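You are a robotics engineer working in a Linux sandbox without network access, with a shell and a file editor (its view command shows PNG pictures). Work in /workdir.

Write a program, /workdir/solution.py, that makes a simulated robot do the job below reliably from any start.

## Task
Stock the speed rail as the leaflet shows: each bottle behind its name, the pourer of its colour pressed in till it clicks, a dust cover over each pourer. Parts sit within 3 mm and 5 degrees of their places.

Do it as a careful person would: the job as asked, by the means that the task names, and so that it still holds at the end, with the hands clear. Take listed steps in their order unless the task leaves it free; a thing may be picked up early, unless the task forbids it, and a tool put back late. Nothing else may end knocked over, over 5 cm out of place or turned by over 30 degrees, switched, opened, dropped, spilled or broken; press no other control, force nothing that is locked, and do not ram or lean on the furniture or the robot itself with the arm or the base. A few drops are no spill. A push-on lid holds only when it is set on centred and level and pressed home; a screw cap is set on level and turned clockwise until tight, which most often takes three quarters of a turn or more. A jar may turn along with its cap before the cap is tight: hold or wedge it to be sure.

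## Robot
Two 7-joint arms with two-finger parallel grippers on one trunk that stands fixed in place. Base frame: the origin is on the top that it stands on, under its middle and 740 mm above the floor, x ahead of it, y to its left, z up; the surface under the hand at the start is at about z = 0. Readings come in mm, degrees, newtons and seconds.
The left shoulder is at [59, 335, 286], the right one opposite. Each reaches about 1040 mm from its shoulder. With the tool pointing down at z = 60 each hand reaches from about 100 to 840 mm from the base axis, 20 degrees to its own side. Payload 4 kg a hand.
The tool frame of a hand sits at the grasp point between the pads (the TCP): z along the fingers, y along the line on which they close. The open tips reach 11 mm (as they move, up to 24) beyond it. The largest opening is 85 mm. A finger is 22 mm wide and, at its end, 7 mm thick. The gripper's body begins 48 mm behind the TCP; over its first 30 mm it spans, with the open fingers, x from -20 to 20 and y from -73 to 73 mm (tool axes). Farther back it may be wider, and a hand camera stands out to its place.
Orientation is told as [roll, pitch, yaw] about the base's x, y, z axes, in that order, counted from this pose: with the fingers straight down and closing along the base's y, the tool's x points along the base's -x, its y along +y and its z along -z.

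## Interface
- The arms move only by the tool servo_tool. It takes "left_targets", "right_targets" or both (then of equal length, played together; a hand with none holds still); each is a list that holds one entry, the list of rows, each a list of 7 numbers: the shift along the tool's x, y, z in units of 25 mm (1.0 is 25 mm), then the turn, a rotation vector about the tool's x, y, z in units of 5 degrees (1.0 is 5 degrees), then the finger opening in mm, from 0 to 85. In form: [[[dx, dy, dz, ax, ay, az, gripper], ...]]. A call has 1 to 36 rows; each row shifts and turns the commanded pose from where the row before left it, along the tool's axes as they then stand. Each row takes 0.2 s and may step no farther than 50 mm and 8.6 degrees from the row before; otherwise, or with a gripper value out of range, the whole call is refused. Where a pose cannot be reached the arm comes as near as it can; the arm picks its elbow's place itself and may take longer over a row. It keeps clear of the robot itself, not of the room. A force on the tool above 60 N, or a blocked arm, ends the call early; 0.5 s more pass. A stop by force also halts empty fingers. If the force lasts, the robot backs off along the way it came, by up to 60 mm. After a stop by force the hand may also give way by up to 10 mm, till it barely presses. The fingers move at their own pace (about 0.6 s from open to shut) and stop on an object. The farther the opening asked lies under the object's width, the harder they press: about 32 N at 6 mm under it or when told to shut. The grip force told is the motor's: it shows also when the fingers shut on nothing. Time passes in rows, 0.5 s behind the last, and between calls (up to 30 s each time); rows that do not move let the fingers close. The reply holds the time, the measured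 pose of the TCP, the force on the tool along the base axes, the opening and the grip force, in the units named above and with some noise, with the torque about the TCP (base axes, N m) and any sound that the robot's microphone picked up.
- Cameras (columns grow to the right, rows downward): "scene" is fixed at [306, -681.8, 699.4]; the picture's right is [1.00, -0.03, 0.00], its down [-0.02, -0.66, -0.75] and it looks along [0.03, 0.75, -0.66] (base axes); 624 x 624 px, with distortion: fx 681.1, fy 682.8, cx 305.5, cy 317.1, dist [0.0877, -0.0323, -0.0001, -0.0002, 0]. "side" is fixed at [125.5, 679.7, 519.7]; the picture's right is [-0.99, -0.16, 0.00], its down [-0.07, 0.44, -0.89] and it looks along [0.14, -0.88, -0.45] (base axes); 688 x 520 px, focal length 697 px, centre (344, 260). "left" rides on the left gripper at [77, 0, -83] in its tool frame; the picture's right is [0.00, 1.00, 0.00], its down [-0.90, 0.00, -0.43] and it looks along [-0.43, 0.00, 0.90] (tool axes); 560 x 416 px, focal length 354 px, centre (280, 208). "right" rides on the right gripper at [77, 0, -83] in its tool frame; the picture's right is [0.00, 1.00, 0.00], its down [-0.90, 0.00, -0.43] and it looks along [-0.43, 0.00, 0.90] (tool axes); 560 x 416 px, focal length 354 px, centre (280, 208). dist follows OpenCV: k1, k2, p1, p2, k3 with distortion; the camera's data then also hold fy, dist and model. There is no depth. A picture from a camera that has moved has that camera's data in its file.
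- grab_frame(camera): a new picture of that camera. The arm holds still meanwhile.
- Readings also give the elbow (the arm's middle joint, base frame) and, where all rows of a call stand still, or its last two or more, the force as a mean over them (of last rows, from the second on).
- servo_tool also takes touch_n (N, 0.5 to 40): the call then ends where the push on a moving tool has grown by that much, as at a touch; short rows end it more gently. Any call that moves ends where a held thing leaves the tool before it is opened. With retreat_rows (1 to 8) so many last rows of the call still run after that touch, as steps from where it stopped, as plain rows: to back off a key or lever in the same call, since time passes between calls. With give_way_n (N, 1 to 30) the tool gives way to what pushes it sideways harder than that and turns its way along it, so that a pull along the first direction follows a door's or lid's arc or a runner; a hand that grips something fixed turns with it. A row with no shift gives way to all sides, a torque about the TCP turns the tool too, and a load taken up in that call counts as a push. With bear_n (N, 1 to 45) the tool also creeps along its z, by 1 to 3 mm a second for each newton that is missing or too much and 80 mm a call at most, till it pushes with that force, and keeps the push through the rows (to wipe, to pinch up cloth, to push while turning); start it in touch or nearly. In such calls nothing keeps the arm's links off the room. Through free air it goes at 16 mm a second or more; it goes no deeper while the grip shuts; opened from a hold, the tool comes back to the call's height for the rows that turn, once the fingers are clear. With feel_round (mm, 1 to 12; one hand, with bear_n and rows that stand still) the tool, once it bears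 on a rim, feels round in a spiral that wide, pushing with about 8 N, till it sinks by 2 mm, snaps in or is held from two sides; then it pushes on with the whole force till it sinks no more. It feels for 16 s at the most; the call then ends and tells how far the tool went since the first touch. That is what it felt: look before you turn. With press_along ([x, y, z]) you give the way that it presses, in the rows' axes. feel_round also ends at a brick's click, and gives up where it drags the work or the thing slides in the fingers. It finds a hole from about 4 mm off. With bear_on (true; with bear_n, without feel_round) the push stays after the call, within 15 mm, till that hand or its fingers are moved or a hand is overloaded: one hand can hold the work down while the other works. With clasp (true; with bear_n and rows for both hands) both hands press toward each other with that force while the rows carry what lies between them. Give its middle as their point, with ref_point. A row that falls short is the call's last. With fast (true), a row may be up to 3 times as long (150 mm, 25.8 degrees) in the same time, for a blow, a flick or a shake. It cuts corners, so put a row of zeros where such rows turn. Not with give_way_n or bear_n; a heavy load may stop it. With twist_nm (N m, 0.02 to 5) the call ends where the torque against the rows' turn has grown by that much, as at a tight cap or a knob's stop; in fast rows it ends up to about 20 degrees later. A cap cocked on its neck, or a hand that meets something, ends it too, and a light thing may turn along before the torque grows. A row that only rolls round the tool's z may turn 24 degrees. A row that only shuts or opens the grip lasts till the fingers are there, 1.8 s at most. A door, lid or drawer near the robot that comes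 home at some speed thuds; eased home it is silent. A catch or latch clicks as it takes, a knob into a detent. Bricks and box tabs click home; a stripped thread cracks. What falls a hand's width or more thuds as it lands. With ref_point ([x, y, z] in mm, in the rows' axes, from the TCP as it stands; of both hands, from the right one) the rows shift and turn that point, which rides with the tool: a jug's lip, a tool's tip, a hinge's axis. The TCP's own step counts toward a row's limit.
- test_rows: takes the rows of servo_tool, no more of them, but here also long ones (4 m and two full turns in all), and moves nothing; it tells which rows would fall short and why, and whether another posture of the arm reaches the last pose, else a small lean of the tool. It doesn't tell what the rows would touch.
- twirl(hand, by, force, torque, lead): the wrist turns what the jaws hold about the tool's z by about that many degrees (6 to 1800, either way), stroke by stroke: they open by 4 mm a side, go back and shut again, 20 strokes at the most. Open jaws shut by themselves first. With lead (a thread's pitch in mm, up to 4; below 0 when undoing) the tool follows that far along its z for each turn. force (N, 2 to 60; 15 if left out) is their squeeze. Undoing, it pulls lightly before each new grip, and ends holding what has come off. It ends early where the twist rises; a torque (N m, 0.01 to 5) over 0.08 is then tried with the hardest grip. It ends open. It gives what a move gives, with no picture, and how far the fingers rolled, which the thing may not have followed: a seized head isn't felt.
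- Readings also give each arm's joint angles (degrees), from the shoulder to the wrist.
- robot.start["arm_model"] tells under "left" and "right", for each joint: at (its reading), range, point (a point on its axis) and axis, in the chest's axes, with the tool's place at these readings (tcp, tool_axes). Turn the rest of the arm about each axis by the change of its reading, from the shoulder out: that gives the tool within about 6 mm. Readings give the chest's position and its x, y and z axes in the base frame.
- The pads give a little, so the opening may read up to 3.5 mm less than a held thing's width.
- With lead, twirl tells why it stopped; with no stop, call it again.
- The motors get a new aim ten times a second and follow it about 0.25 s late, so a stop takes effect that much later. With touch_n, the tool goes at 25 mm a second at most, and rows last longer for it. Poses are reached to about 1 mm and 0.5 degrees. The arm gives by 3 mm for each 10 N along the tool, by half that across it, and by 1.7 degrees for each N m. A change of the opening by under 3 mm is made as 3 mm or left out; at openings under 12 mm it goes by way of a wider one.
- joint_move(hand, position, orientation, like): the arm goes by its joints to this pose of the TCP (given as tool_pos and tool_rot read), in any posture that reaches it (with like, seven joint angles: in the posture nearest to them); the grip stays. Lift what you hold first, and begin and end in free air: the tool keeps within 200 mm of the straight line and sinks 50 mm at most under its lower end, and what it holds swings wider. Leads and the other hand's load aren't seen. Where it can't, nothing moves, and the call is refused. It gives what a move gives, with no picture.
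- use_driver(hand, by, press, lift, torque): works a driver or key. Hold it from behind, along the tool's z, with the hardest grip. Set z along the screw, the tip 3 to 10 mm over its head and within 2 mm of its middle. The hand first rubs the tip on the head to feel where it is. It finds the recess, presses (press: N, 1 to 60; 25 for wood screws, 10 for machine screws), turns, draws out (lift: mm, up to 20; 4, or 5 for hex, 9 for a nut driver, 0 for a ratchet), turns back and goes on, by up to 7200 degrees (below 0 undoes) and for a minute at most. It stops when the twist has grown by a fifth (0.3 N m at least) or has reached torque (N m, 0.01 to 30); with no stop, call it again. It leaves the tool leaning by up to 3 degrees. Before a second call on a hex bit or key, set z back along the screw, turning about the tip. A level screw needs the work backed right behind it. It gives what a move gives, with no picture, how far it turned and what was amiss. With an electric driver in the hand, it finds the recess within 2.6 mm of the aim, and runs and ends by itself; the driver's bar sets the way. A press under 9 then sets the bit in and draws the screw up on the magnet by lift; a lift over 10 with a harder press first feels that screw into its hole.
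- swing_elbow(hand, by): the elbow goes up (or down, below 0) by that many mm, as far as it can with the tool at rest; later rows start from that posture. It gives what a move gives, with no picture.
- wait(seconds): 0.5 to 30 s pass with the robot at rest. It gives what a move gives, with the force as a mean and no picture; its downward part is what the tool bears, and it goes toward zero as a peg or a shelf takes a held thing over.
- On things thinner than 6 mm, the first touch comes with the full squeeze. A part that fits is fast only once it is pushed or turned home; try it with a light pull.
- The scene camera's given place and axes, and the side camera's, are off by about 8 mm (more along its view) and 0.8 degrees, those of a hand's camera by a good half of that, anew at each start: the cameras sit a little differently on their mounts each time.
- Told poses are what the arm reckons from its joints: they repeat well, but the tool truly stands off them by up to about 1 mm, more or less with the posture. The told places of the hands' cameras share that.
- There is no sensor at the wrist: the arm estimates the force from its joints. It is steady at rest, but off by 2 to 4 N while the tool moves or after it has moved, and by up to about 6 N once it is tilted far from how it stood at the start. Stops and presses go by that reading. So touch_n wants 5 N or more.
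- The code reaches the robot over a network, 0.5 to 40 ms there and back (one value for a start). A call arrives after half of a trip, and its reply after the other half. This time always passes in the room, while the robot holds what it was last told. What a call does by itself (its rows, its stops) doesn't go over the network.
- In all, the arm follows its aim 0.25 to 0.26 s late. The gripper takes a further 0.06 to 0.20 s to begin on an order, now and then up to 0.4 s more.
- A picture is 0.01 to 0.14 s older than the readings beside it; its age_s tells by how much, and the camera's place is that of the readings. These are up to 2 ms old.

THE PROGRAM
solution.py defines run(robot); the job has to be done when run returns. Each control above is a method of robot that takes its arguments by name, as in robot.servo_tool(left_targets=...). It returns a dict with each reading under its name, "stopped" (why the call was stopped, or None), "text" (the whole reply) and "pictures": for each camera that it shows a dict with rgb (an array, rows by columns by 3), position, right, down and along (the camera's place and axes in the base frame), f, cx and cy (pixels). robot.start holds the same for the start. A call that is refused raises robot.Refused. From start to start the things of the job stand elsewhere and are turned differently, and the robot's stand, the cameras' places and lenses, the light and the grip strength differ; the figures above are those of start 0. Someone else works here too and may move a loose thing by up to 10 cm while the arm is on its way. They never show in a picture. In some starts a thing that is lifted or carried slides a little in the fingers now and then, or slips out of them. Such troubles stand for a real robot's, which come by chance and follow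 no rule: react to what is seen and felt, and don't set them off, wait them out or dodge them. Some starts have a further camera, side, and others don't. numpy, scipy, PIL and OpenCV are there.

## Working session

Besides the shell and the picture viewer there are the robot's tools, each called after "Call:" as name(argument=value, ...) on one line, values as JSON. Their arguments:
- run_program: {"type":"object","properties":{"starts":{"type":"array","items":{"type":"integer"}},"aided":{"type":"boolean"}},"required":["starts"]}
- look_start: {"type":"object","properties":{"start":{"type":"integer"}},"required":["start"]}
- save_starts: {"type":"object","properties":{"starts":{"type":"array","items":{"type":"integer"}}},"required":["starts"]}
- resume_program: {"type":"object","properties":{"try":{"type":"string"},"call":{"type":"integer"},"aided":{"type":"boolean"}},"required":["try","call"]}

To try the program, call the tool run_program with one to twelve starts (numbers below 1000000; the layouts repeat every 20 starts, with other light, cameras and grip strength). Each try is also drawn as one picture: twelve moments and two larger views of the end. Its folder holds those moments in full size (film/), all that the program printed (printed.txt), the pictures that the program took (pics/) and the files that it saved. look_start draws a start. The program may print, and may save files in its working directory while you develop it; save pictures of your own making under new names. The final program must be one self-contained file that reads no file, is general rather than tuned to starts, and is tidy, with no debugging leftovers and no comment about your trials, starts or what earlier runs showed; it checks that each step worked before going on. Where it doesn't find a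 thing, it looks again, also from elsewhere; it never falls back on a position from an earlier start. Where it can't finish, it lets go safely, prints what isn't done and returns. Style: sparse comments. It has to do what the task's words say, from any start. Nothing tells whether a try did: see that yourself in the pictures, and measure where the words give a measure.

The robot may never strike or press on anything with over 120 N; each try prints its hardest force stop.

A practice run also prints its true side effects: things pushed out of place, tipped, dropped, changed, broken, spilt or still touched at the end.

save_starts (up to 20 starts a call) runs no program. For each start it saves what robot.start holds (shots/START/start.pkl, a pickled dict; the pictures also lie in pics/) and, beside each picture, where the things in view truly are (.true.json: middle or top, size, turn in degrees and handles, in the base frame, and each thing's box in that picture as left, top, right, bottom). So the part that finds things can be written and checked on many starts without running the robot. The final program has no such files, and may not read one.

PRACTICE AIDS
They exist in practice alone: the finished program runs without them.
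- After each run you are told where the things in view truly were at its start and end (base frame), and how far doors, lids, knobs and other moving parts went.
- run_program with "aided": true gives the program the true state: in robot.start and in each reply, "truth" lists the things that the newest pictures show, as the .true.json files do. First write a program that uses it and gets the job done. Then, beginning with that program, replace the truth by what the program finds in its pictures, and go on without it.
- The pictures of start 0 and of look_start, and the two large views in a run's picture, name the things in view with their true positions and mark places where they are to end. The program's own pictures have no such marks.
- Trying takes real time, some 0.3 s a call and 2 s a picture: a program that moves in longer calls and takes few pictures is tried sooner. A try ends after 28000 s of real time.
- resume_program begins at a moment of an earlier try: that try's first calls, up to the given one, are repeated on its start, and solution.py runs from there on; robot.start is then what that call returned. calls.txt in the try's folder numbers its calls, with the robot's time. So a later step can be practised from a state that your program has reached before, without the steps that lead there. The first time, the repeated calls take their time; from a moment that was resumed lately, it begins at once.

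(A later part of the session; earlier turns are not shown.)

View /workdir/runs/028_start81/film.png

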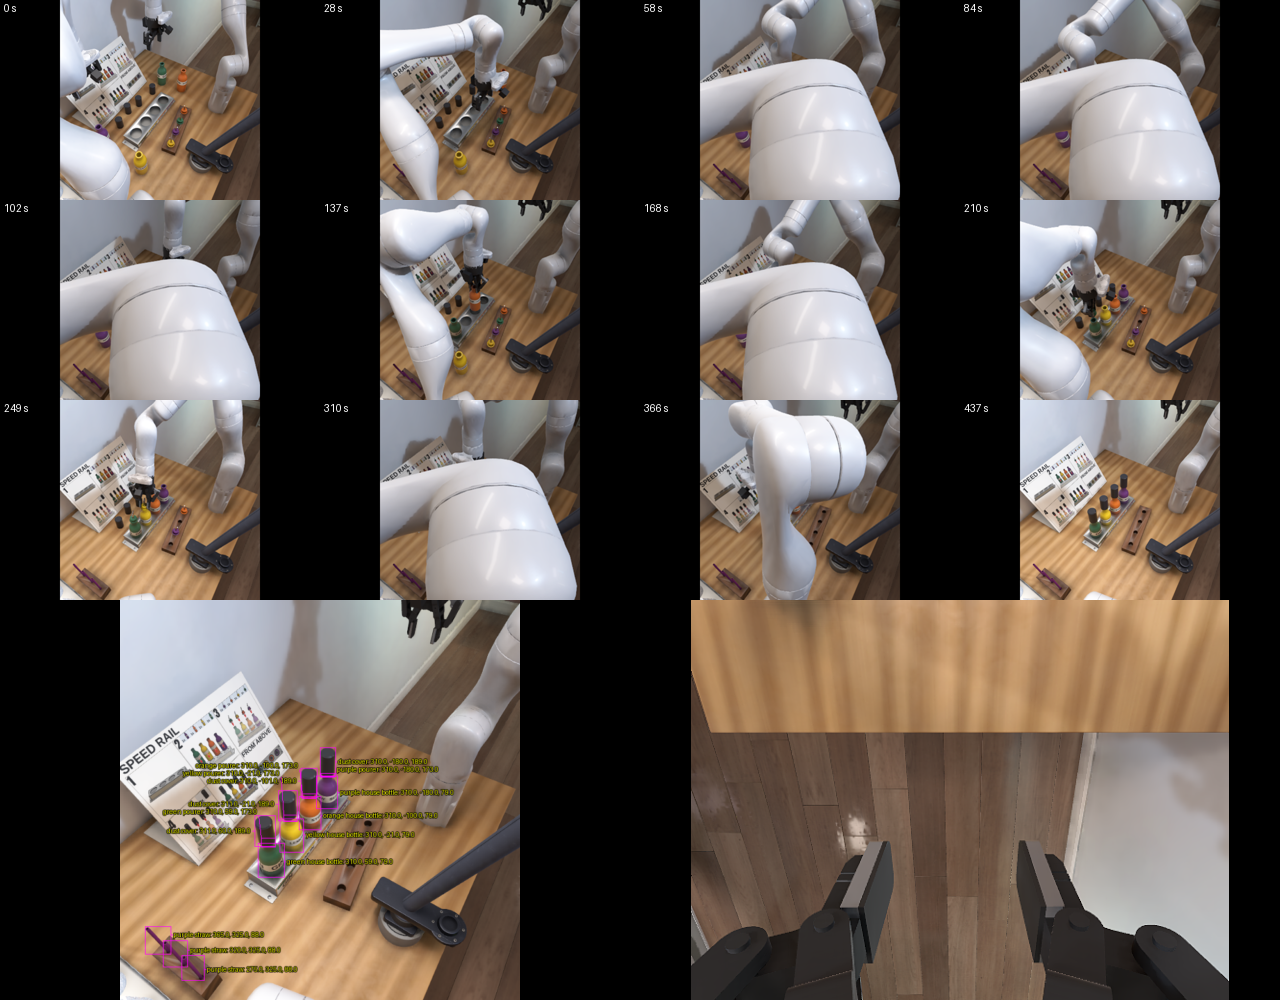

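```bash
cd /workdir/runs; for d in 028_*; do echo "$d $(awk '{c=substr($4,1,1); if($4=="swing_elbow")c="e"; printf "%s",c}' $d/calls.txt | sed 's/ssssssss/8/g;s/sssssss/7/g;s/ssssss/6/g;s/sssss/5/g;s/ssss/4/g;s/sss/3/g;s/ss/2/g;s/s/1/g')"; done; ls 028_start81/pics | head -5; ls 028_start81/pics/*.png | wc -l; cat 028_start81/pics/$(ls 028_start81/pics | grep json | sed -n 20p)
```

```text
028_start70 1j1j1g1g1g1g1eg2g1g1g1g1egt1gt2g2g4g2gt2g2g4g2gt2g2g4g2gt2g2g4gt1gt1gt2g2g5g2gt2g2eg5g2egt1gt2g2eg5g2gt1gt2g2g5gt1gt2g2g4gt1gt2g2g4gt1gt2g2g4gt1gt2g2g4g1g1g1
028_start71 1j1j1g1g1g1g1eg2g1g1g1g1egt1gt2g2g4g2gt2g2g4g2gt2g2g4g2egt2g2g4g2gt2g2g5gt1gt1egt2g2g5gt1gt2g2g5gt1gt1gt2g2g5g2gt2g2g4gt1gt2g2g4gt1gt2g2g4gt1gt2g2g4g1g1g1
028_start72 1j1j1g1g1g1g1eg2g1g1g1g1egt1gt2g2g4gt1gt2g2g4gt1gt2g2g4g2gt2g2g4gt1gt1gt2g2g5g2gt1gt2g2g4g2egt1gt2g2eg5g2gt1gt2g2g5gt1gt2g2g4g2gt2g2g4gt1gt2g2g4gt1gt2g2g4g1g1g1
028_start73 1j1j1g1g1g1g1eg2g1g1g1g1egt1gt2g2g4g2gt2g2g4g2gt2g2g4g2egt2g2g4g2gt2g2g5gt1gt1egt2g2g5g2g2egt2g2g5gt1gt1egt2g2g5gt1gt2g2g4gt1gt2g2g4gt1gt2g2g4gt1gt2g2g4g1g1g1
028_start74 1j1j1g1g1g1g1eg2g1g1g1g1egt1gt2g2g4g2gt2g2g4g2egt2g2g4gt1gt2g2g4g2gt1gt2g2g5gt1g2gt2g2g5g2gt1egt2g2g5gt1gt1gt2g2g5gt1gt2g2g4gt1gt2g2g4gt1gt2g2g4gt1gt2g2g4g1g1g1
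028_start75 1j1j1g1g1g1g1eg2g1g1g1g1egt1gt2g2g4gt1gt2g2g4gt1gt2g2g4gt1gt2g2g4g2gt1gt2g2g5g2gt1gt2g2g5g2gt1gt2g3eg5gt1gt1gt2g2g5gt1gt2g2g4gt1gt2g2g4gt1gt2g2g4gt1gt2g2g4g1g1g1
028_start76 1j1j1g1g1g1g1eg2g1g1g1g1eg2gt2g2g4gt1gt2g2g4g2gt2g2g4g2gt2g2g4gt1gt1gt2g2g5g2gt2g2g5g2gt1gt2g2g5gt1g2gt2g2g5gt1gt2g2g4gt1gt2g2g4gt1gt2g2g4g2gt2g2g4g1g1g1
028_start77 1j1j1g1g1g1g1eg2g1g1g1g1egt1gt2g2g4gt1gt2g2g4gt1gt2g2g4gt1gt2g2g4g2gt1gt2g2g5gt1gt2g2eg5gt1gt1gt2g2g5gt1gt1gt2g3g5gt1gt2g2g4gt1gt2g2g4gt1gt2g2g4g2gt2g2g4g1g1g1
028_start78 1j1j1g1g1g1g1eg2g1g1g1g1egt1gt2g2g4g2gt2g2g4g2gt2g2g4g2gt2g2g4gt1gt2g2g5g2gt1egt2g2g5gt1g2egt2g2eg5g2gt1gt2g2g5gt1gt2g2g4gt1gt2g2g4gt1gt2g2g4gt1gt2g2g4g1g1g1
028_start79 1j1j1g1g1g1g1eg2g1g1g1g1egt1gt2g2g4g2gt2g2g4g2gt2g2g4g2gt2g2g4g2gt2g2g5gt1gt1egt2g2g5gt1gt1gt2g2g5gt1gt2g4gt1gt1gt2g2g5gt1gt2g2g4gt1gt2g2g4gt1gt2g2g4gt1gt2g2g4g1g1g1
028_start80 1j1j1g1g1g1g1eg2g1g1g1g1egt1gt2g2g4gt1gt2g2g4gt1gt2g2g4gt1gt2g2g4g2gt1gt2g2g5gt1gt2g4g2egt1gt2g2g5g2egt1gt2g2eg5g2gt1gt2g2g5gt1gt2g2g4gt1gt2g2g4gt1gt2g2g4gt1gt2g2g4g1g1g1
028_start81 1j1j1g1g1g1g1eg2g1g1g1g1egt1gt2g2g4gt1gt2g5g1eg1eg2gt2g2g4g2gt2g2g4g2gt2g2g4gt1gt1gt2g2g5gt1g2gt2g2g5gt1gt2g4g2gt1gt1gt2g2g5g2gt2g4g2egt1gt2g2eg5gt1gt2g2g4gt1gt2g2g4gt1gt2g2g4gt1gt2g2g4g1g1g1
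000_left.json
000_left.png
000_right.json
000_right.png
000_scene.json
80
{"position": [218.2, -298.2, 229.7], "right": [0.5004, 0.8658, -0.0002], "down": [0.7806, -0.451, 0.4328], "along": [0.3746, -0.2168, -0.9015], "f": 354.4, "cx": 280.0, "cy": 208.0, "age_s": 0.131}
```

```bash
cd /workdir/runs/028_start81; sed -n 38,62p calls.txt | tr '\n' ';'; echo; ls pics/*.png | sed -n 18,30p | tr '\n' ' '; python - <<'E'
import glob,cv2,numpy as np
fs=sorted(glob.glob('pics/*.png'))[18:27]
ims=[]
for f in fs:
    im=cv2.resize(cv2.imread(f),(420,312));cv2.putText(im,f[5:-4],(5,20),0,.7,(0,255,255),2);ims.append(im)
cv2.imwrite('/workdir/dev/s81.png',np.vstack([np.hstack(ims[i:i+3]) for i in (0,3,6)]))
E
```

```text
38 86.3 s servo_tool;39 89.4 s servo_tool;40 90.5 s servo_tool;41 91.7 s servo_tool;42 91.7 s grab_frame;43 92.0 s test_rows;44 95.3 s servo_tool;45 95.3 s grab_frame;46 95.5 s test_rows;47 96.4 s servo_tool;48 98.5 s servo_tool;49 98.5 s grab_frame;50 99.7 s servo_tool;51 101.6 s servo_tool;52 103.1 s servo_tool;53 104.2 s servo_tool;54 106.4 s servo_tool;55 106.4 s grab_frame;56 110.4 s servo_tool;57 112.1 s swing_elbow;58 112.1 s grab_frame;59 116.1 s servo_tool;60 118.3 s swing_elbow;61 118.3 s grab_frame;62 124.4 s servo_tool;
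pics/054_right.png pics/058_right.png pics/062_right.png pics/069_right.png pics/073_right.png pics/077_right.png pics/081_left.png pics/085_left.png pics/089_left.png pics/094_left.png pics/098_right.png pics/103_right.png pics/106_right.png 
```

View /workdir/dev/s81.png

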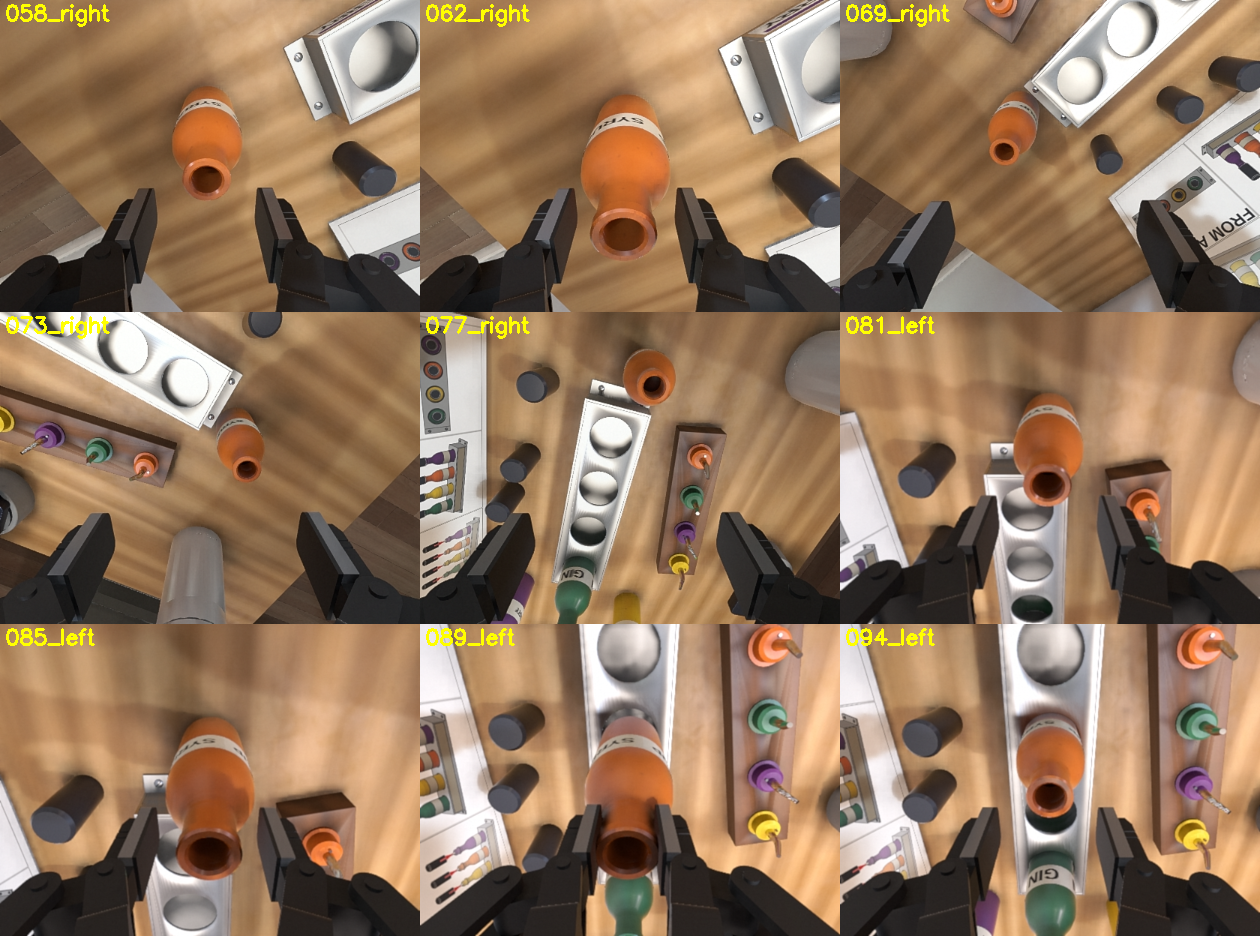

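```bash
cd /workdir && cmp solution.py dev/final.py && printf 'def run(robot):\n    print({k: v for k, v in robot.start.items() if k in ("t", "stopped", "heard", "right_tool_pos", "right_width")})\n' > solution.py
```

```text
(no output)
```

Call:
resume_program(try="028_start81", call=51)

```text
start 81: the program ran to its end; ended at 102 s after 0 calls; force stops 0; side effects: none; picture: runs/029_start81/film.png
truly, at the start (base frame, mm): green house bottle middle [410.0, -321.0, 75.0], turned 22.0 degrees; dust cover middle [422.0, 53.0, 32.0], turned -153.0 degrees; yellow house bottle middle [200.0, 168.0, 75.0], turned -95.0 degrees; dust cover middle [443.0, -36.0, 32.0], turned -96.0 degrees; orange house bottle middle [285.0, -338.0, 75.0], turned 144.0 degrees; dust cover middle [425.0, -109.0, 32.0], turned -95.0 degrees; purple house bottle middle [415.0, 164.0, 75.0], turned -85.0 degrees; dust cover middle [413.0, -223.0, 32.0], turned -75.0 degrees; green pourer middle [171.0, -118.0, 49.0], turned -39.0 degrees; yellow pourer middle [147.0, 12.0, 49.0], turned 26.0 degrees; orange pourer middle [183.0, -183.0, 49.0], turned 91.0 degrees; purple pourer middle [159.0, -53.0, 49.0], turned 156.0 degrees; purple straw middle [365.0, 325.0, 88.0], turned -90.0 degrees; leaflet middle [582.0, -64.0, 133.0], turned -88.0 degrees; purple straw middle [320.0, 325.0, 88.0], turned -90.0 degrees; purple straw middle [275.0, 325.0, 88.0], turned -90.0 degrees
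truly, at the end (base frame, mm): green house bottle middle [310.0, 59.0, 79.0], turned 22.0 degrees; dust cover middle [422.0, 53.0, 32.0], turned -153.0 degrees; yellow house bottle middle [200.0, 168.0, 75.0], turned -95.0 degrees; dust cover middle [443.0, -36.0, 32.0], turned -96.0 degrees; orange house bottle middle [288.0, -267.0, 76.0], turned 161.0 degrees; dust cover middle [425.0, -109.0, 32.0], turned -95.0 degrees; purple house bottle middle [415.0, 164.0, 75.0], turned -85.0 degrees; dust cover middle [413.0, -223.0, 32.0], turned -75.0 degrees; green pourer middle [171.0, -118.0, 49.0], turned -39.0 degrees; yellow pourer middle [147.0, 12.0, 49.0], turned 26.0 degrees; orange pourer middle [183.0, -183.0, 49.0], turned 91.0 degrees; purple pourer middle [159.0, -53.0, 49.0], turned 156.0 degrees; pourer block middle [165.0, -85.0, 15.0], turned -79.0 degrees; purple straw middle [275.0, 325.0, 88.0], turned -90.0 degrees; leaflet middle [582.0, -64.0, 133.0], turned -88.0 degrees; purple straw middle [320.0, 325.0, 88.0], turned -90.0 degrees
{'stopped': 'stopped in row 7 (right hand): the held thing left the tool; the commanded pose is now the measured one', 't': 101.6, 'right_tool_pos': [297.5, -221.3, 225.1], 'right_width': 0.0}
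```

```bash
cd /workdir && cp dev/final.py solution.py && md5sum solution.py runs/028_start81/solution.py
```

```text
ba24e3586e9814d6a70f05a7a6ce1481  solution.py
ba24e3586e9814d6a70f05a7a6ce1481  runs/028_start81/solution.py
```

Call:
run_program(starts=[82,83,84,85,86,87,88,89,90,91,92,93])

```text
start 82: the program ran to its end; ended at 387 s after 230 calls; force stops 0; side effects: none; picture: runs/030_start82/film.png
truly, at the start (base frame, mm): green house bottle middle [481.0, -227.0, 75.0], turned -118.0 degrees; dust cover middle [457.0, 123.0, 32.0], turned 171.0 degrees; yellow house bottle middle [319.0, 233.0, 75.0], turned -123.0 degrees; dust cover middle [471.0, 16.0, 32.0], turned 131.0 degrees; orange house bottle middle [188.0, -150.0, 75.0], turned -108.0 degrees; dust cover middle [459.0, -66.0, 32.0], turned -74.0 degrees; purple house bottle middle [475.0, 203.0, 75.0], turned -115.0 degrees; dust cover middle [500.0, -156.0, 32.0], turned -87.0 degrees; green pourer middle [207.0, 11.0, 49.0], turned -67.0 degrees; yellow pourer middle [245.0, 137.0, 49.0], turned -2.0 degrees; orange pourer middle [188.0, -53.0, 49.0], turned 63.0 degrees; purple pourer middle [226.0, 74.0, 49.0], turned 128.0 degrees; purple straw middle [415.0, 375.0, 88.0], turned -90.0 degrees; purple straw middle [370.0, 375.0, 88.0], turned -90.0 degrees; purple straw middle [325.0, 375.0, 88.0], turned -90.0 degrees; straw block middle [370.0, 375.0, 24.0], turned 0.0 degrees
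truly, at the end (base frame, mm): green house bottle middle [360.0, 109.0, 79.0], turned -119.0 degrees; dust cover middle [360.0, 110.0, 189.0], turned 170.0 degrees; yellow house bottle middle [359.0, 29.0, 79.0], turned -124.0 degrees; dust cover middle [360.0, 29.0, 189.0], turned 131.0 degrees; orange house bottle middle [359.0, -49.0, 79.0], turned -107.0 degrees; dust cover middle [360.0, -49.0, 189.0], turned -74.0 degrees; purple house bottle middle [359.0, -131.0, 79.0], turned -115.0 degrees; dust cover middle [360.0, -131.0, 189.0], turned -88.0 degrees; green pourer middle [360.0, 109.0, 173.0], turned -90.0 degrees; yellow pourer middle [359.0, 29.0, 173.0], turned -91.0 degrees; orange pourer middle [359.0, -49.0, 173.0], turned -90.0 degrees; purple pourer middle [359.0, -131.0, 173.0], turned -90.0 degrees; purple straw middle [325.0, 375.0, 88.0], turned -90.0 degrees; purple straw middle [370.0, 375.0, 88.0], turned -90.0 degrees; ice cone middle [300.0, 480.0, 54.0], turned -90.0 degrees; purple straw middle [415.0, 375.0, 88.0], turned -90.0 degrees

start 83: the program ran to its end; ended at 406 s after 239 calls; force stops 0; side effects: none; picture: runs/030_start83/film.png
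truly, at the start (base frame, mm): green house bottle middle [430.0, -279.0, 75.0], turned -23.0 degrees; dust cover middle [483.0, 135.0, 32.0], turned -120.0 degrees; yellow house bottle middle [201.0, 176.0, 75.0], turned -66.0 degrees; dust cover middle [465.0, 35.0, 32.0], turned -67.0 degrees; orange house bottle middle [283.0, -239.0, 75.0], turned -61.0 degrees; dust cover middle [483.0, -41.0, 32.0], turned 10.0 degrees; purple house bottle middle [416.0, 234.0, 75.0], turned -118.0 degrees; dust cover middle [477.0, -103.0, 32.0], turned -67.0 degrees; green pourer middle [251.0, -43.0, 49.0], turned -50.0 degrees; yellow pourer middle [251.0, 89.0, 49.0], turned 15.0 degrees; orange pourer middle [251.0, -109.0, 49.0], turned 80.0 degrees; purple pourer middle [251.0, 23.0, 49.0], turned 145.0 degrees; purple straw middle [415.0, 375.0, 88.0], turned -90.0 degrees; purple straw middle [370.0, 375.0, 88.0], turned -90.0 degrees; purple straw middle [325.0, 375.0, 88.0], turned -90.0 degrees; straw block middle [370.0, 375.0, 24.0], turned 0.0 degrees
truly, at the end (base frame, mm): green house bottle middle [360.0, 109.0, 79.0], turned -23.0 degrees; dust cover middle [359.0, 109.0, 189.0], turned -120.0 degrees; yellow house bottle middle [360.0, 29.0, 79.0], turned -62.0 degrees; dust cover middle [360.0, 29.0, 189.0], turned -66.0 degrees; orange house bottle middle [360.0, -49.0, 79.0], turned -61.0 degrees; dust cover middle [360.0, -49.0, 189.0], turned 10.0 degrees; purple house bottle middle [359.0, -130.0, 79.0], turned -118.0 degrees; dust cover middle [359.0, -129.0, 189.0], turned -67.0 degrees; green pourer middle [360.0, 109.0, 173.0], turned -90.0 degrees; yellow pourer middle [360.0, 29.0, 173.0], turned -90.0 degrees; orange pourer middle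 [360.0, -49.0, 173.0], turned -90.0 degrees; purple pourer middle [359.0, -130.0, 173.0], turned -89.0 degrees; purple straw middle [325.0, 375.0, 88.0], turned -90.0 degrees; purple straw middle [370.0, 375.0, 88.0], turned -90.0 degrees; ice cone middle [300.0, 480.0, 54.0], turned -90.0 degrees; purple straw middle [415.0, 375.0, 88.0], turned -90.0 degrees

start 84: the program ran to its end; ended at 391 s after 225 calls; force stops 0; side effects: none; picture: runs/030_start84/film.png
truly, at the start (base frame, mm): green house bottle middle [374.0, -161.0, 75.0], turned 33.0 degrees; dust cover middle [420.0, 232.0, 32.0], turned -55.0 degrees; yellow house bottle middle [246.0, 315.0, 75.0], turned -71.0 degrees; dust cover middle [427.0, 121.0, 32.0], turned -76.0 degrees; orange house bottle middle [223.0, -152.0, 75.0], turned -70.0 degrees; dust cover middle [406.0, 60.0, 32.0], turned 3.0 degrees; purple house bottle middle [416.0, 368.0, 75.0], turned -122.0 degrees; dust cover middle [430.0, -11.0, 32.0], turned -87.0 degrees; green pourer middle [203.0, 88.0, 49.0], turned -46.0 degrees; yellow pourer middle [194.0, 220.0, 49.0], turned 19.0 degrees; orange pourer middle [208.0, 22.0, 49.0], turned 84.0 degrees; purple pourer middle [199.0, 154.0, 49.0], turned 149.0 degrees; purple straw middle [365.0, 475.0, 88.0], turned -90.0 degrees; purple straw middle [320.0, 475.0, 88.0], turned -90.0 degrees; purple straw middle [275.0, 475.0, 88.0], turned -90.0 degrees; ice cone middle [430.0, 580.0, 54.0], turned 50.0 degrees
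truly, at the end (base frame, mm): green house bottle middle [310.0, 209.0, 79.0], turned 33.0 degrees; dust cover middle [310.0, 209.0, 189.0], turned -55.0 degrees; yellow house bottle middle [309.0, 129.0, 79.0], turned -71.0 degrees; dust cover middle [309.0, 129.0, 189.0], turned -76.0 degrees; orange house bottle middle [309.0, 49.0, 79.0], turned -71.0 degrees; dust cover middle [309.0, 49.0, 189.0], turned 3.0 degrees; purple house bottle middle [309.0, -31.0, 79.0], turned -121.0 degrees; dust cover middle [310.0, -31.0, 189.0], turned -88.0 degrees; green pourer middle [310.0, 209.0, 173.0], turned -89.0 degrees; yellow pourer middle [309.0, 129.0, 173.0], turned -90.0 degrees; orange pourer middle [309.0, 49.0, 173.0], turned -91.0 degrees; purple pourer middle [309.0, -31.0, 173.0], turned -90.0 degrees; purple straw middle [275.0, 475.0, 88.0], turned -90.0 degrees; purple straw middle [320.0, 475.0, 88.0], turned -90.0 degrees; purple straw middle [365.0, 475.0, 88.0], turned -90.0 degrees; ice cone middle [250.0, 580.0, 54.0], turned -90.0 degrees

start 85: the program ran to its end; ended at 401 s after 237 calls; force stops 0; side effects: none; picture: runs/030_start85/film.png
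truly, at the start (base frame, mm): green house bottle middle [400.0, -193.0, 75.0], turned -130.0 degrees; dust cover middle [499.0, 221.0, 32.0], turned -78.0 degrees; yellow house bottle middle [248.0, 343.0, 75.0], turned 68.0 degrees; dust cover middle [494.0, 157.0, 32.0], turned 118.0 degrees; orange house bottle middle [205.0, -113.0, 75.0], turned -62.0 degrees; dust cover middle [512.0, 88.0, 32.0], turned -101.0 degrees; purple house bottle middle [479.0, 359.0, 75.0], turned -49.0 degrees; dust cover middle [505.0, -68.0, 32.0], turned -65.0 degrees; green pourer middle [231.0, 77.0, 49.0], turned -42.0 degrees; yellow pourer middle [212.0, 207.0, 49.0], turned 23.0 degrees; orange pourer middle [240.0, 11.0, 49.0], turned 88.0 degrees; purple pourer middle [221.0, 142.0, 49.0], turned 153.0 degrees; purple straw middle [415.0, 475.0, 88.0], turned -90.0 degrees; purple straw middle [370.0, 475.0, 88.0], turned -90.0 degrees; purple straw middle [325.0, 475.0, 88.0], turned -90.0 degrees; straw block middle [370.0, 475.0, 24.0], turned 0.0 degrees
truly, at the end (base frame, mm): green house bottle middle [360.0, 209.0, 79.0], turned -130.0 degrees; dust cover middle [361.0, 209.0, 189.0], turned -78.0 degrees; yellow house bottle middle [360.0, 129.0, 79.0], turned 54.0 degrees; dust cover middle [361.0, 129.0, 189.0], turned 118.0 degrees; orange house bottle middle [361.0, 50.0, 79.0], turned -59.0 degrees; dust cover middle [362.0, 50.0, 189.0], turned -102.0 degrees; purple house bottle middle [359.0, -31.0, 79.0], turned -50.0 degrees; dust cover middle [360.0, -31.0, 189.0], turned -65.0 degrees; green pourer middle [360.0, 209.0, 173.0], turned -90.0 degrees; yellow pourer middle [360.0, 129.0, 173.0], turned -90.0 degrees; orange pourer middle [361.0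, 50.0, 173.0], turned -90.0 degrees; purple pourer middle [359.0, -31.0, 173.0], turned -91.0 degrees; purple straw middle [325.0, 475.0, 88.0], turned -90.0 degrees; purple straw middle [370.0, 475.0, 88.0], turned -90.0 degrees; purple straw middle [415.0, 475.0, 88.0], turned -90.0 degrees; ice cone middle [300.0, 580.0, 54.0], turned -90.0 degrees

start 86: the program ran to its end; ended at 383 s after 241 calls; force stops 0; side effects: none; picture: runs/030_start86/film.png
truly, at the start (base frame, mm): green house bottle middle [488.0, -191.0, 75.0], turned -116.0 degrees; dust cover middle [457.0, 209.0, 32.0], turned -102.0 degrees; yellow house bottle middle [263.0, 333.0, 75.0], turned -73.0 degrees; dust cover middle [481.0, 132.0, 32.0], turned -96.0 degrees; orange house bottle middle [173.0, -194.0, 75.0], turned -69.0 degrees; dust cover middle [458.0, 65.0, 32.0], turned -109.0 degrees; purple house bottle middle [421.0, 304.0, 75.0], turned 139.0 degrees; dust cover middle [471.0, -74.0, 32.0], turned -78.0 degrees; green pourer middle [234.0, 61.0, 49.0], turned -59.0 degrees; yellow pourer middle [254.0, 192.0, 49.0], turned 6.0 degrees; orange pourer middle [224.0, -4.0, 49.0], turned 71.0 degrees; purple pourer middle [244.0, 126.0, 49.0], turned 136.0 degrees; purple straw middle [415.0, 425.0, 88.0], turned -90.0 degrees; purple straw middle [370.0, 425.0, 88.0], turned -90.0 degrees; purple straw middle [325.0, 425.0, 88.0], turned -90.0 degrees; straw block middle [370.0, 425.0, 24.0], turned 0.0 degrees
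truly, at the end (base frame, mm): green house bottle middle [359.0, 160.0, 79.0], turned -116.0 degrees; dust cover middle [360.0, 160.0, 189.0], turned -103.0 degrees; yellow house bottle middle [359.0, 79.0, 79.0], turned -77.0 degrees; dust cover middle [359.0, 79.0, 189.0], turned -96.0 degrees; orange house bottle middle [359.0, -1.0, 79.0], turned -69.0 degrees; dust cover middle [359.0, -1.0, 189.0], turned -93.0 degrees; purple house bottle middle [360.0, -80.0, 79.0], turned 139.0 degrees; dust cover middle [360.0, -81.0, 189.0], turned -78.0 degrees; green pourer middle [359.0, 160.0, 173.0], turned -90.0 degrees; yellow pourer middle [359.0, 79.0, 173.0], turned -91.0 degrees; orange pourer middle [359.0, -1.0, 173.0], turned -91.0 degrees; purple pourer middle [360.0, -80.0, 173.0], turned -90.0 degrees; purple straw middle [325.0, 425.0, 88.0], turned -90.0 degrees; purple straw middle [370.0, 425.0, 88.0], turned -90.0 degrees; purple straw middle [415.0, 425.0, 88.0], turned -90.0 degrees; ice cone middle [300.0, 530.0, 54.0], turned -90.0 degrees

start 87: the program ran to its end; ended at 393 s after 234 calls; force stops 0; side effects: none; picture: runs/030_start87/film.png
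truly, at the start (base frame, mm): green house bottle middle [394.0, -270.0, 75.0], turned -132.0 degrees; dust cover middle [474.0, 144.0, 32.0], turned -113.0 degrees; yellow house bottle middle [249.0, 221.0, 75.0], turned -100.0 degrees; dust cover middle [453.0, 5.0, 32.0], turned -67.0 degrees; orange house bottle middle [178.0, -200.0, 75.0], turned 152.0 degrees; dust cover middle [476.0, -56.0, 32.0], turned 5.0 degrees; purple house bottle middle [353.0, 234.0, 75.0], turned 56.0 degrees; dust cover middle [452.0, -186.0, 32.0], turned -108.0 degrees; green pourer middle [228.0, -36.0, 49.0], turned -53.0 degrees; yellow pourer middle [236.0, 96.0, 49.0], turned 12.0 degrees; orange pourer middle [224.0, -102.0, 49.0], turned 77.0 degrees; purple pourer middle [232.0, 30.0, 49.0], turned 142.0 degrees; purple straw middle [415.0, 375.0, 88.0], turned -90.0 degrees; purple straw middle [370.0, 375.0, 88.0], turned -90.0 degrees; leaflet middle [627.0, 1.0, 133.0], turned -95.0 degrees; purple straw middle [325.0, 375.0, 88.0], turned -90.0 degrees
truly, at the end (base frame, mm): green house bottle middle [359.0, 109.0, 79.0], turned -132.0 degrees; dust cover middle [359.0, 110.0, 189.0], turned -114.0 degrees; yellow house bottle middle [361.0, 30.0, 79.0], turned -99.0 degrees; dust cover middle [361.0, 30.0, 189.0], turned -67.0 degrees; orange house bottle middle [359.0, -49.0, 79.0], turned 152.0 degrees; dust cover middle [359.0, -50.0, 189.0], turned 4.0 degrees; purple house bottle middle [359.0, -130.0, 79.0], turned 56.0 degrees; dust cover middle [359.0, -130.0, 189.0], turned -78.0 degrees; green pourer middle [359.0, 109.0, 173.0], turned -90.0 degrees; yellow pourer middle [361.0, 30.0, 173.0], turned -91.0 degrees; orange pourer middle [359.0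, -49.0, 173.0], turned -90.0 degrees; purple pourer middle [359.0, -130.0, 173.0], turned -90.0 degrees; purple straw middle [325.0, 375.0, 88.0], turned -90.0 degrees; purple straw middle [370.0, 375.0, 88.0], turned -90.0 degrees; ice cone middle [300.0, 480.0, 54.0], turned -90.0 degrees; purple straw middle [415.0, 375.0, 88.0], turned -90.0 degrees

start 88: the program ran to its end; ended at 355 s after 227 calls; force stops 0; side effects: none; picture: runs/030_start88/film.png
truly, at the start (base frame, mm): green house bottle middle [392.0, -199.0, 75.0], turned -92.0 degrees; dust cover middle [508.0, 166.0, 32.0], turned -96.0 degrees; yellow house bottle middle [325.0, 312.0, 75.0], turned -91.0 degrees; dust cover middle [502.0, 81.0, 32.0], turned 1.0 degrees; orange house bottle middle [264.0, -235.0, 75.0], turned -42.0 degrees; dust cover middle [447.0, -3.0, 32.0], turned -108.0 degrees; purple house bottle middle [473.0, 257.0, 75.0], turned 116.0 degrees; dust cover middle [464.0, -124.0, 32.0], turned 19.0 degrees; green pourer middle [221.0, 62.0, 49.0], turned -56.0 degrees; yellow pourer middle [235.0, 193.0, 49.0], turned 9.0 degrees; orange pourer middle [213.0, -4.0, 49.0], turned 74.0 degrees; purple pourer middle [228.0, 127.0, 49.0], turned 139.0 degrees; purple straw middle [415.0, 425.0, 88.0], turned -90.0 degrees; purple straw middle [370.0, 425.0, 88.0], turned -90.0 degrees; purple straw middle [325.0, 425.0, 88.0], turned -90.0 degrees; straw block middle [370.0, 425.0, 24.0], turned 0.0 degrees
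truly, at the end (base frame, mm): green house bottle middle [360.0, 159.0, 79.0], turned -92.0 degrees; dust cover middle [361.0, 160.0, 189.0], turned -95.0 degrees; yellow house bottle middle [360.0, 79.0, 79.0], turned -90.0 degrees; dust cover middle [360.0, 80.0, 189.0], turned 1.0 degrees; orange house bottle middle [359.0, 0.0, 79.0], turned -42.0 degrees; dust cover middle [360.0, 0.0, 189.0], turned -109.0 degrees; purple house bottle middle [359.0, -81.0, 79.0], turned 121.0 degrees; dust cover middle [359.0, -81.0, 189.0], turned 33.0 degrees; green pourer middle [360.0, 159.0, 173.0], turned -90.0 degrees; yellow pourer middle [360.0, 79.0, 173.0], turned -90.0 degrees; orange pourer middle [359.0, 0.0, 173.0], turned -89.0 degrees; purple pourer middle [359.0, -81.0, 173.0], turned -90.0 degrees; purple straw middle [325.0, 425.0, 88.0], turned -90.0 degrees; purple straw middle [370.0, 425.0, 88.0], turned -90.0 degrees; purple straw middle [415.0, 425.0, 88.0], turned -90.0 degrees; ice cone middle [300.0, 530.0, 54.0], turned -90.0 degrees

start 89: the program ran to its end; ended at 388 s after 229 calls; force stops 0; side effects: none; picture: runs/030_start89/film.png
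truly, at the start (base frame, mm): green house bottle middle [369.0, -154.0, 75.0], turned 157.0 degrees; dust cover middle [437.0, 240.0, 32.0], turned -72.0 degrees; yellow house bottle middle [219.0, 328.0, 75.0], turned -57.0 degrees; dust cover middle [443.0, 93.0, 32.0], turned -80.0 degrees; orange house bottle middle [149.0, -160.0, 75.0], turned -113.0 degrees; dust cover middle [442.0, 29.0, 32.0], turned 93.0 degrees; purple house bottle middle [442.0, 315.0, 75.0], turned -78.0 degrees; dust cover middle [411.0, -64.0, 32.0], turned -66.0 degrees; green pourer middle [169.0, 70.0, 49.0], turned -58.0 degrees; yellow pourer middle [188.0, 201.0, 49.0], turned 7.0 degrees; orange pourer middle [160.0, 5.0, 49.0], turned 72.0 degrees; purple pourer middle [179.0, 136.0, 49.0], turned 137.0 degrees; purple straw middle [365.0, 475.0, 88.0], turned -90.0 degrees; purple straw middle [320.0, 475.0, 88.0], turned -90.0 degrees; purple straw middle [275.0, 475.0, 88.0], turned -90.0 degrees; straw block middle [320.0, 475.0, 24.0], turned 0.0 degrees
truly, at the end (base frame, mm): green house bottle middle [310.0, 209.0, 79.0], turned 157.0 degrees; dust cover middle [310.0, 209.0, 189.0], turned -73.0 degrees; yellow house bottle middle [310.0, 130.0, 79.0], turned -55.0 degrees; dust cover middle [310.0, 130.0, 189.0], turned -79.0 degrees; orange house bottle middle [310.0, 49.0, 79.0], turned -113.0 degrees; dust cover middle [310.0, 49.0, 189.0], turned 92.0 degrees; purple house bottle middle [309.0, -30.0, 79.0], turned -78.0 degrees; dust cover middle [308.0, -29.0, 189.0], turned -66.0 degrees; green pourer middle [310.0, 209.0, 173.0], turned -89.0 degrees; yellow pourer middle [310.0, 130.0, 173.0], turned -90.0 degrees; orange pourer middle [310.0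, 49.0, 173.0], turned -90.0 degrees; purple pourer middle [309.0, -30.0, 173.0], turned -90.0 degrees; purple straw middle [275.0, 475.0, 88.0], turned -90.0 degrees; purple straw middle [320.0, 475.0, 88.0], turned -90.0 degrees; purple straw middle [365.0, 475.0, 88.0], turned -90.0 degrees; ice cone middle [250.0, 580.0, 54.0], turned -90.0 degrees

start 90: the program ran to its end; ended at 385 s after 227 calls; force stops 0; side effects: none; picture: runs/030_start90/film.png
truly, at the start (base frame, mm): green house bottle middle [425.0, -307.0, 75.0], turned -146.0 degrees; dust cover middle [454.0, 166.0, 32.0], turned -79.0 degrees; yellow house bottle middle [261.0, 231.0, 75.0], turned -25.0 degrees; dust cover middle [483.0, 100.0, 32.0], turned 43.0 degrees; orange house bottle middle [233.0, -203.0, 75.0], turned -101.0 degrees; dust cover middle [464.0, -1.0, 32.0], turned -70.0 degrees; purple house bottle middle [379.0, 260.0, 75.0], turned 68.0 degrees; dust cover middle [486.0, -129.0, 32.0], turned -109.0 degrees; green pourer middle [233.0, -34.0, 49.0], turned -43.0 degrees; yellow pourer middle [217.0, 97.0, 49.0], turned 22.0 degrees; orange pourer middle [241.0, -100.0, 49.0], turned 87.0 degrees; purple pourer middle [225.0, 31.0, 49.0], turned 152.0 degrees; purple straw middle [415.0, 375.0, 88.0], turned -90.0 degrees; purple straw middle [370.0, 375.0, 88.0], turned -90.0 degrees; purple straw middle [325.0, 375.0, 88.0], turned -90.0 degrees; straw block middle [370.0, 375.0, 24.0], turned 0.0 degrees
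truly, at the end (base frame, mm): green house bottle middle [359.0, 111.0, 79.0], turned -146.0 degrees; dust cover middle [358.0, 111.0, 189.0], turned -19.0 degrees; yellow house bottle middle [359.0, 30.0, 79.0], turned -25.0 degrees; dust cover middle [358.0, 30.0, 189.0], turned 42.0 degrees; orange house bottle middle [360.0, -49.0, 79.0], turned -100.0 degrees; dust cover middle [360.0, -49.0, 189.0], turned 6.0 degrees; purple house bottle middle [359.0, -130.0, 79.0], turned 68.0 degrees; dust cover middle [359.0, -129.0, 189.0], turned -108.0 degrees; green pourer middle [359.0, 111.0, 173.0], turned -90.0 degrees; yellow pourer middle [359.0, 30.0, 173.0], turned -89.0 degrees; orange pourer middle [360.0, -49.0, 173.0], turned -88.0 degrees; purple pourer middle [359.0, -130.0, 173.0], turned -91.0 degrees; purple straw middle [325.0, 375.0, 88.0], turned -90.0 degrees; purple straw middle [370.0, 375.0, 88.0], turned -90.0 degrees; ice cone middle [300.0, 480.0, 54.0], turned -90.0 degrees; purple straw middle [415.0, 375.0, 88.0], turned -90.0 degrees

start 91: the program ran to its end; ended at 369 s after 224 calls; force stops 0; side effects: none; picture: runs/030_start91/film.png
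truly, at the start (base frame, mm): green house bottle middle [448.0, -274.0, 75.0], turned -9.0 degrees; dust cover middle [470.0, 210.0, 32.0], turned -80.0 degrees; yellow house bottle middle [233.0, 295.0, 75.0], turned 143.0 degrees; dust cover middle [501.0, 116.0, 32.0], turned -121.0 degrees; orange house bottle middle [182.0, -211.0, 75.0], turned -88.0 degrees; dust cover middle [491.0, 35.0, 32.0], turned 59.0 degrees; purple house bottle middle [507.0, 324.0, 75.0], turned 177.0 degrees; dust cover middle [490.0, -120.0, 32.0], turned -59.0 degrees; green pourer middle [262.0, 52.0, 49.0], turned -47.0 degrees; yellow pourer middle [254.0, 184.0, 49.0], turned 18.0 degrees; orange pourer middle [265.0, -14.0, 49.0], turned 83.0 degrees; purple pourer middle [258.0, 118.0, 49.0], turned 148.0 degrees; leaflet middle [650.0, 23.0, 133.0], turned -90.0 degrees; purple straw middle [415.0, 425.0, 88.0], turned -90.0 degrees; purple straw middle [370.0, 425.0, 88.0], turned -90.0 degrees; purple straw middle [325.0, 425.0, 88.0], turned -90.0 degrees
truly, at the end (base frame, mm): green house bottle middle [359.0, 159.0, 79.0], turned -9.0 degrees; dust cover middle [359.0, 159.0, 189.0], turned -78.0 degrees; yellow house bottle middle [359.0, 79.0, 79.0], turned 143.0 degrees; dust cover middle [360.0, 79.0, 189.0], turned -122.0 degrees; orange house bottle middle [358.0, 0.0, 79.0], turned -88.0 degrees; dust cover middle [358.0, 0.0, 189.0], turned 44.0 degrees; purple house bottle middle [359.0, -80.0, 79.0], turned 177.0 degrees; dust cover middle [360.0, -80.0, 189.0], turned -60.0 degrees; green pourer middle [359.0, 159.0, 173.0], turned -90.0 degrees; yellow pourer middle [359.0, 79.0, 173.0], turned -90.0 degrees; orange pourer middle [358.0, 0.0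, 173.0], turned -89.0 degrees; purple pourer middle [359.0, -80.0, 173.0], turned -90.0 degrees; purple straw middle [325.0, 425.0, 88.0], turned -90.0 degrees; purple straw middle [370.0, 425.0, 88.0], turned -90.0 degrees; purple straw middle [415.0, 425.0, 88.0], turned -90.0 degrees; ice cone middle [300.0, 530.0, 54.0], turned -90.0 degrees

start 92: the program ran to its end; ended at 373 s after 231 calls; force stops 0; side effects: none; picture: runs/030_start92/film.png
truly, at the start (base frame, mm): green house bottle middle [481.0, -241.0, 75.0], turned -89.0 degrees; dust cover middle [474.0, 127.0, 32.0], turned 60.0 degrees; yellow house bottle middle [305.0, 286.0, 75.0], turned -114.0 degrees; dust cover middle [484.0, 54.0, 32.0], turned -60.0 degrees; orange house bottle middle [422.0, -312.0, 75.0], turned -87.0 degrees; dust cover middle [491.0, -16.0, 32.0], turned -86.0 degrees; purple house bottle middle [441.0, 240.0, 75.0], turned -54.0 degrees; dust cover middle [456.0, -144.0, 32.0], turned -84.0 degrees; green pourer middle [222.0, -55.0, 49.0], turned -31.0 degrees; yellow pourer middle [178.0, 69.0, 49.0], turned 34.0 degrees; orange pourer middle [244.0, -118.0, 49.0], turned 99.0 degrees; purple pourer middle [200.0, 7.0, 49.0], turned 164.0 degrees; purple straw middle [415.0, 375.0, 88.0], turned -90.0 degrees; purple straw middle [370.0, 375.0, 88.0], turned -90.0 degrees; purple straw middle [325.0, 375.0, 88.0], turned -90.0 degrees; straw block middle [370.0, 375.0, 24.0], turned 0.0 degrees
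truly, at the end (base frame, mm): green house bottle middle [359.0, 110.0, 79.0], turned -88.0 degrees; dust cover middle [359.0, 110.0, 189.0], turned 60.0 degrees; yellow house bottle middle [360.0, 29.0, 79.0], turned -129.0 degrees; dust cover middle [360.0, 28.0, 189.0], turned -90.0 degrees; orange house bottle middle [359.0, -51.0, 79.0], turned -87.0 degrees; dust cover middle [360.0, -51.0, 189.0], turned -85.0 degrees; purple house bottle middle [358.0, -130.0, 79.0], turned -54.0 degrees; dust cover middle [359.0, -130.0, 189.0], turned -69.0 degrees; green pourer middle [359.0, 110.0, 173.0], turned -89.0 degrees; yellow pourer middle [360.0, 29.0, 173.0], turned -91.0 degrees; orange pourer middle [359.0, -51.0, 173.0], turned -91.0 degrees; purple pourer middle [358.0, -130.0, 173.0], turned -90.0 degrees; purple straw middle [325.0, 375.0, 88.0], turned -90.0 degrees; purple straw middle [370.0, 375.0, 88.0], turned -90.0 degrees; ice cone middle [300.0, 480.0, 54.0], turned -90.0 degrees; purple straw middle [415.0, 375.0, 88.0], turned -90.0 degrees

start 93: the program ran to its end; ended at 386 s after 238 calls; force stops 0; side effects: none; picture: runs/030_start93/film.png
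truly, at the start (base frame, mm): green house bottle middle [390.0, -314.0, 75.0], turned -83.0 degrees; dust cover middle [453.0, 134.0, 32.0], turned -87.0 degrees; yellow house bottle middle [305.0, 235.0, 75.0], turned -6.0 degrees; dust cover middle [451.0, 13.0, 32.0], turned -50.0 degrees; orange house bottle middle [197.0, -260.0, 75.0], turned -76.0 degrees; dust cover middle [443.0, -47.0, 32.0], turned -85.0 degrees; purple house bottle middle [425.0, 280.0, 75.0], turned -90.0 degrees; dust cover middle [474.0, -129.0, 32.0], turned -169.0 degrees; green pourer middle [228.0, 22.0, 49.0], turned -42.0 degrees; yellow pourer middle [209.0, 152.0, 49.0], turned 23.0 degrees; orange pourer middle [237.0, -44.0, 49.0], turned 88.0 degrees; purple pourer middle [218.0, 87.0, 49.0], turned 153.0 degrees; purple straw middle [415.0, 375.0, 88.0], turned -90.0 degrees; purple straw middle [370.0, 375.0, 88.0], turned -90.0 degrees; purple straw middle [325.0, 375.0, 88.0], turned -90.0 degrees; straw block middle [370.0, 375.0, 24.0], turned 0.0 degrees
truly, at the end (base frame, mm): green house bottle middle [359.0, 108.0, 79.0], turned -83.0 degrees; dust cover middle [359.0, 108.0, 189.0], turned -86.0 degrees; yellow house bottle middle [360.0, 28.0, 79.0], turned -5.0 degrees; dust cover middle [360.0, 29.0, 189.0], turned -19.0 degrees; orange house bottle middle [359.0, -51.0, 79.0], turned -77.0 degrees; dust cover middle [359.0, -51.0, 189.0], turned -87.0 degrees; purple house bottle middle [360.0, -131.0, 79.0], turned -88.0 degrees; dust cover middle [360.0, -131.0, 189.0], turned -169.0 degrees; green pourer middle [359.0, 108.0, 173.0], turned -90.0 degrees; yellow pourer middle [360.0, 28.0, 173.0], turned -89.0 degrees; orange pourer middle [359.0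, -51.0, 173.0], turned -92.0 degrees; purple pourer middle [360.0, -131.0, 173.0], turned -90.0 degrees; purple straw middle [325.0, 375.0, 88.0], turned -90.0 degrees; purple straw middle [370.0, 375.0, 88.0], turned -90.0 degrees; ice cone middle [300.0, 480.0, 54.0], turned -90.0 degrees; purple straw middle [415.0, 375.0, 88.0], turned -90.0 degrees
```

```bash
cd /workdir/runs; for d in 030_*; do echo "$d [$(cat $d/printed.txt | head -c 200)] $(awk '{c=substr($4,1,1); if($4=="swing_elbow")c=""; printf "%s",c}' $d/calls.txt | sed 's/ssssssss/8/g;s/sssssss/7/g;s/ssssss/6/g;s/sssss/5/g;s/ssss/4/g;s/sss/3/g;s/ss/2/g;s/s/1/g' | sed 's/t2g[23]g[45]g/ P /g;s/t2g4g/ TWIST /g;s/t1g/./g;s/2g/,/g')"; done; cd ..; md5sum solution.py runs/030_start93/solution.py
```

```text
030_start82 [] 1j1j1g1g1g1g1g,1g1g1g1g. P , P , P , P ., P .. P ,. P ,. P . P . P . P . P 1g1g1
030_start83 [] 1j1j1g1g1g1g1g,1g1g1g1g. P , P , P , P .. P ,. P . TWIST , P ,. P . P . P . P . P 1g1g1
030_start84 [] 1j1j1g1g1g1g1g,1g1g1g1g. P , P , P , P , P .. P .. P .. P . P . P . P . P 1g1g1
030_start85 [] 1j1j1g1g1g1g1g,1g1g1g1g. P , P , P , P , P .. P .. P . TWIST .. P , P . P . P . P 1g1g1
030_start86 [] 1j1j1g1g1g1g1g,1g1g1g1g. P , P ,, P . P , P .. P . TWIST .. P .. P . P . P . P . P 1g1g1
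030_start87 [] 1j1j1g1g1g1g1g,1g1g1g1g. P , P , P . P ,. P ,. P 2j1g. P ,. P . P . P . P . P 1g1g1
030_start88 [] 1j1j1g1g1g1g1g,1g1g1g1g. P , P . P . P , P .. P .. P .. P . P . P . P . P 1g1g1
030_start89 [] 1j1j1g1g1g1g1g,1g1g1g1g. P , P , P , P , P .. P .. P .. P ,. P . P . P . P 1g1g1
030_start90 [] 1j1j1g1g1g1g1g,1g1g1g1g. P , P , P , P .. P , P ,. P ,. P . P . P . P . P 1g1g1
030_start91 [] 1j1j1g1g1g1g1g,1g1g1g1g. P , P , P , P , P .. P . P .. P . P . P . P . P 1g1g1
030_start92 [] 1j1j1g1g1g1g1g,1g1g1g1g. P . P . P , P .. P ,. P ,. P ,. P . P , P . P . P 1g1g1
030_start93 [] 1j1j1g1g1g1g1g,1g1g1g1g. P , P , P , P , P .. P ,, P .. P . TWIST . P . P . P . P 1g1g1
ba24e3586e9814d6a70f05a7a6ce1481  solution.py
ba24e3586e9814d6a70f05a7a6ce1481  runs/030_start93/solution.py
```

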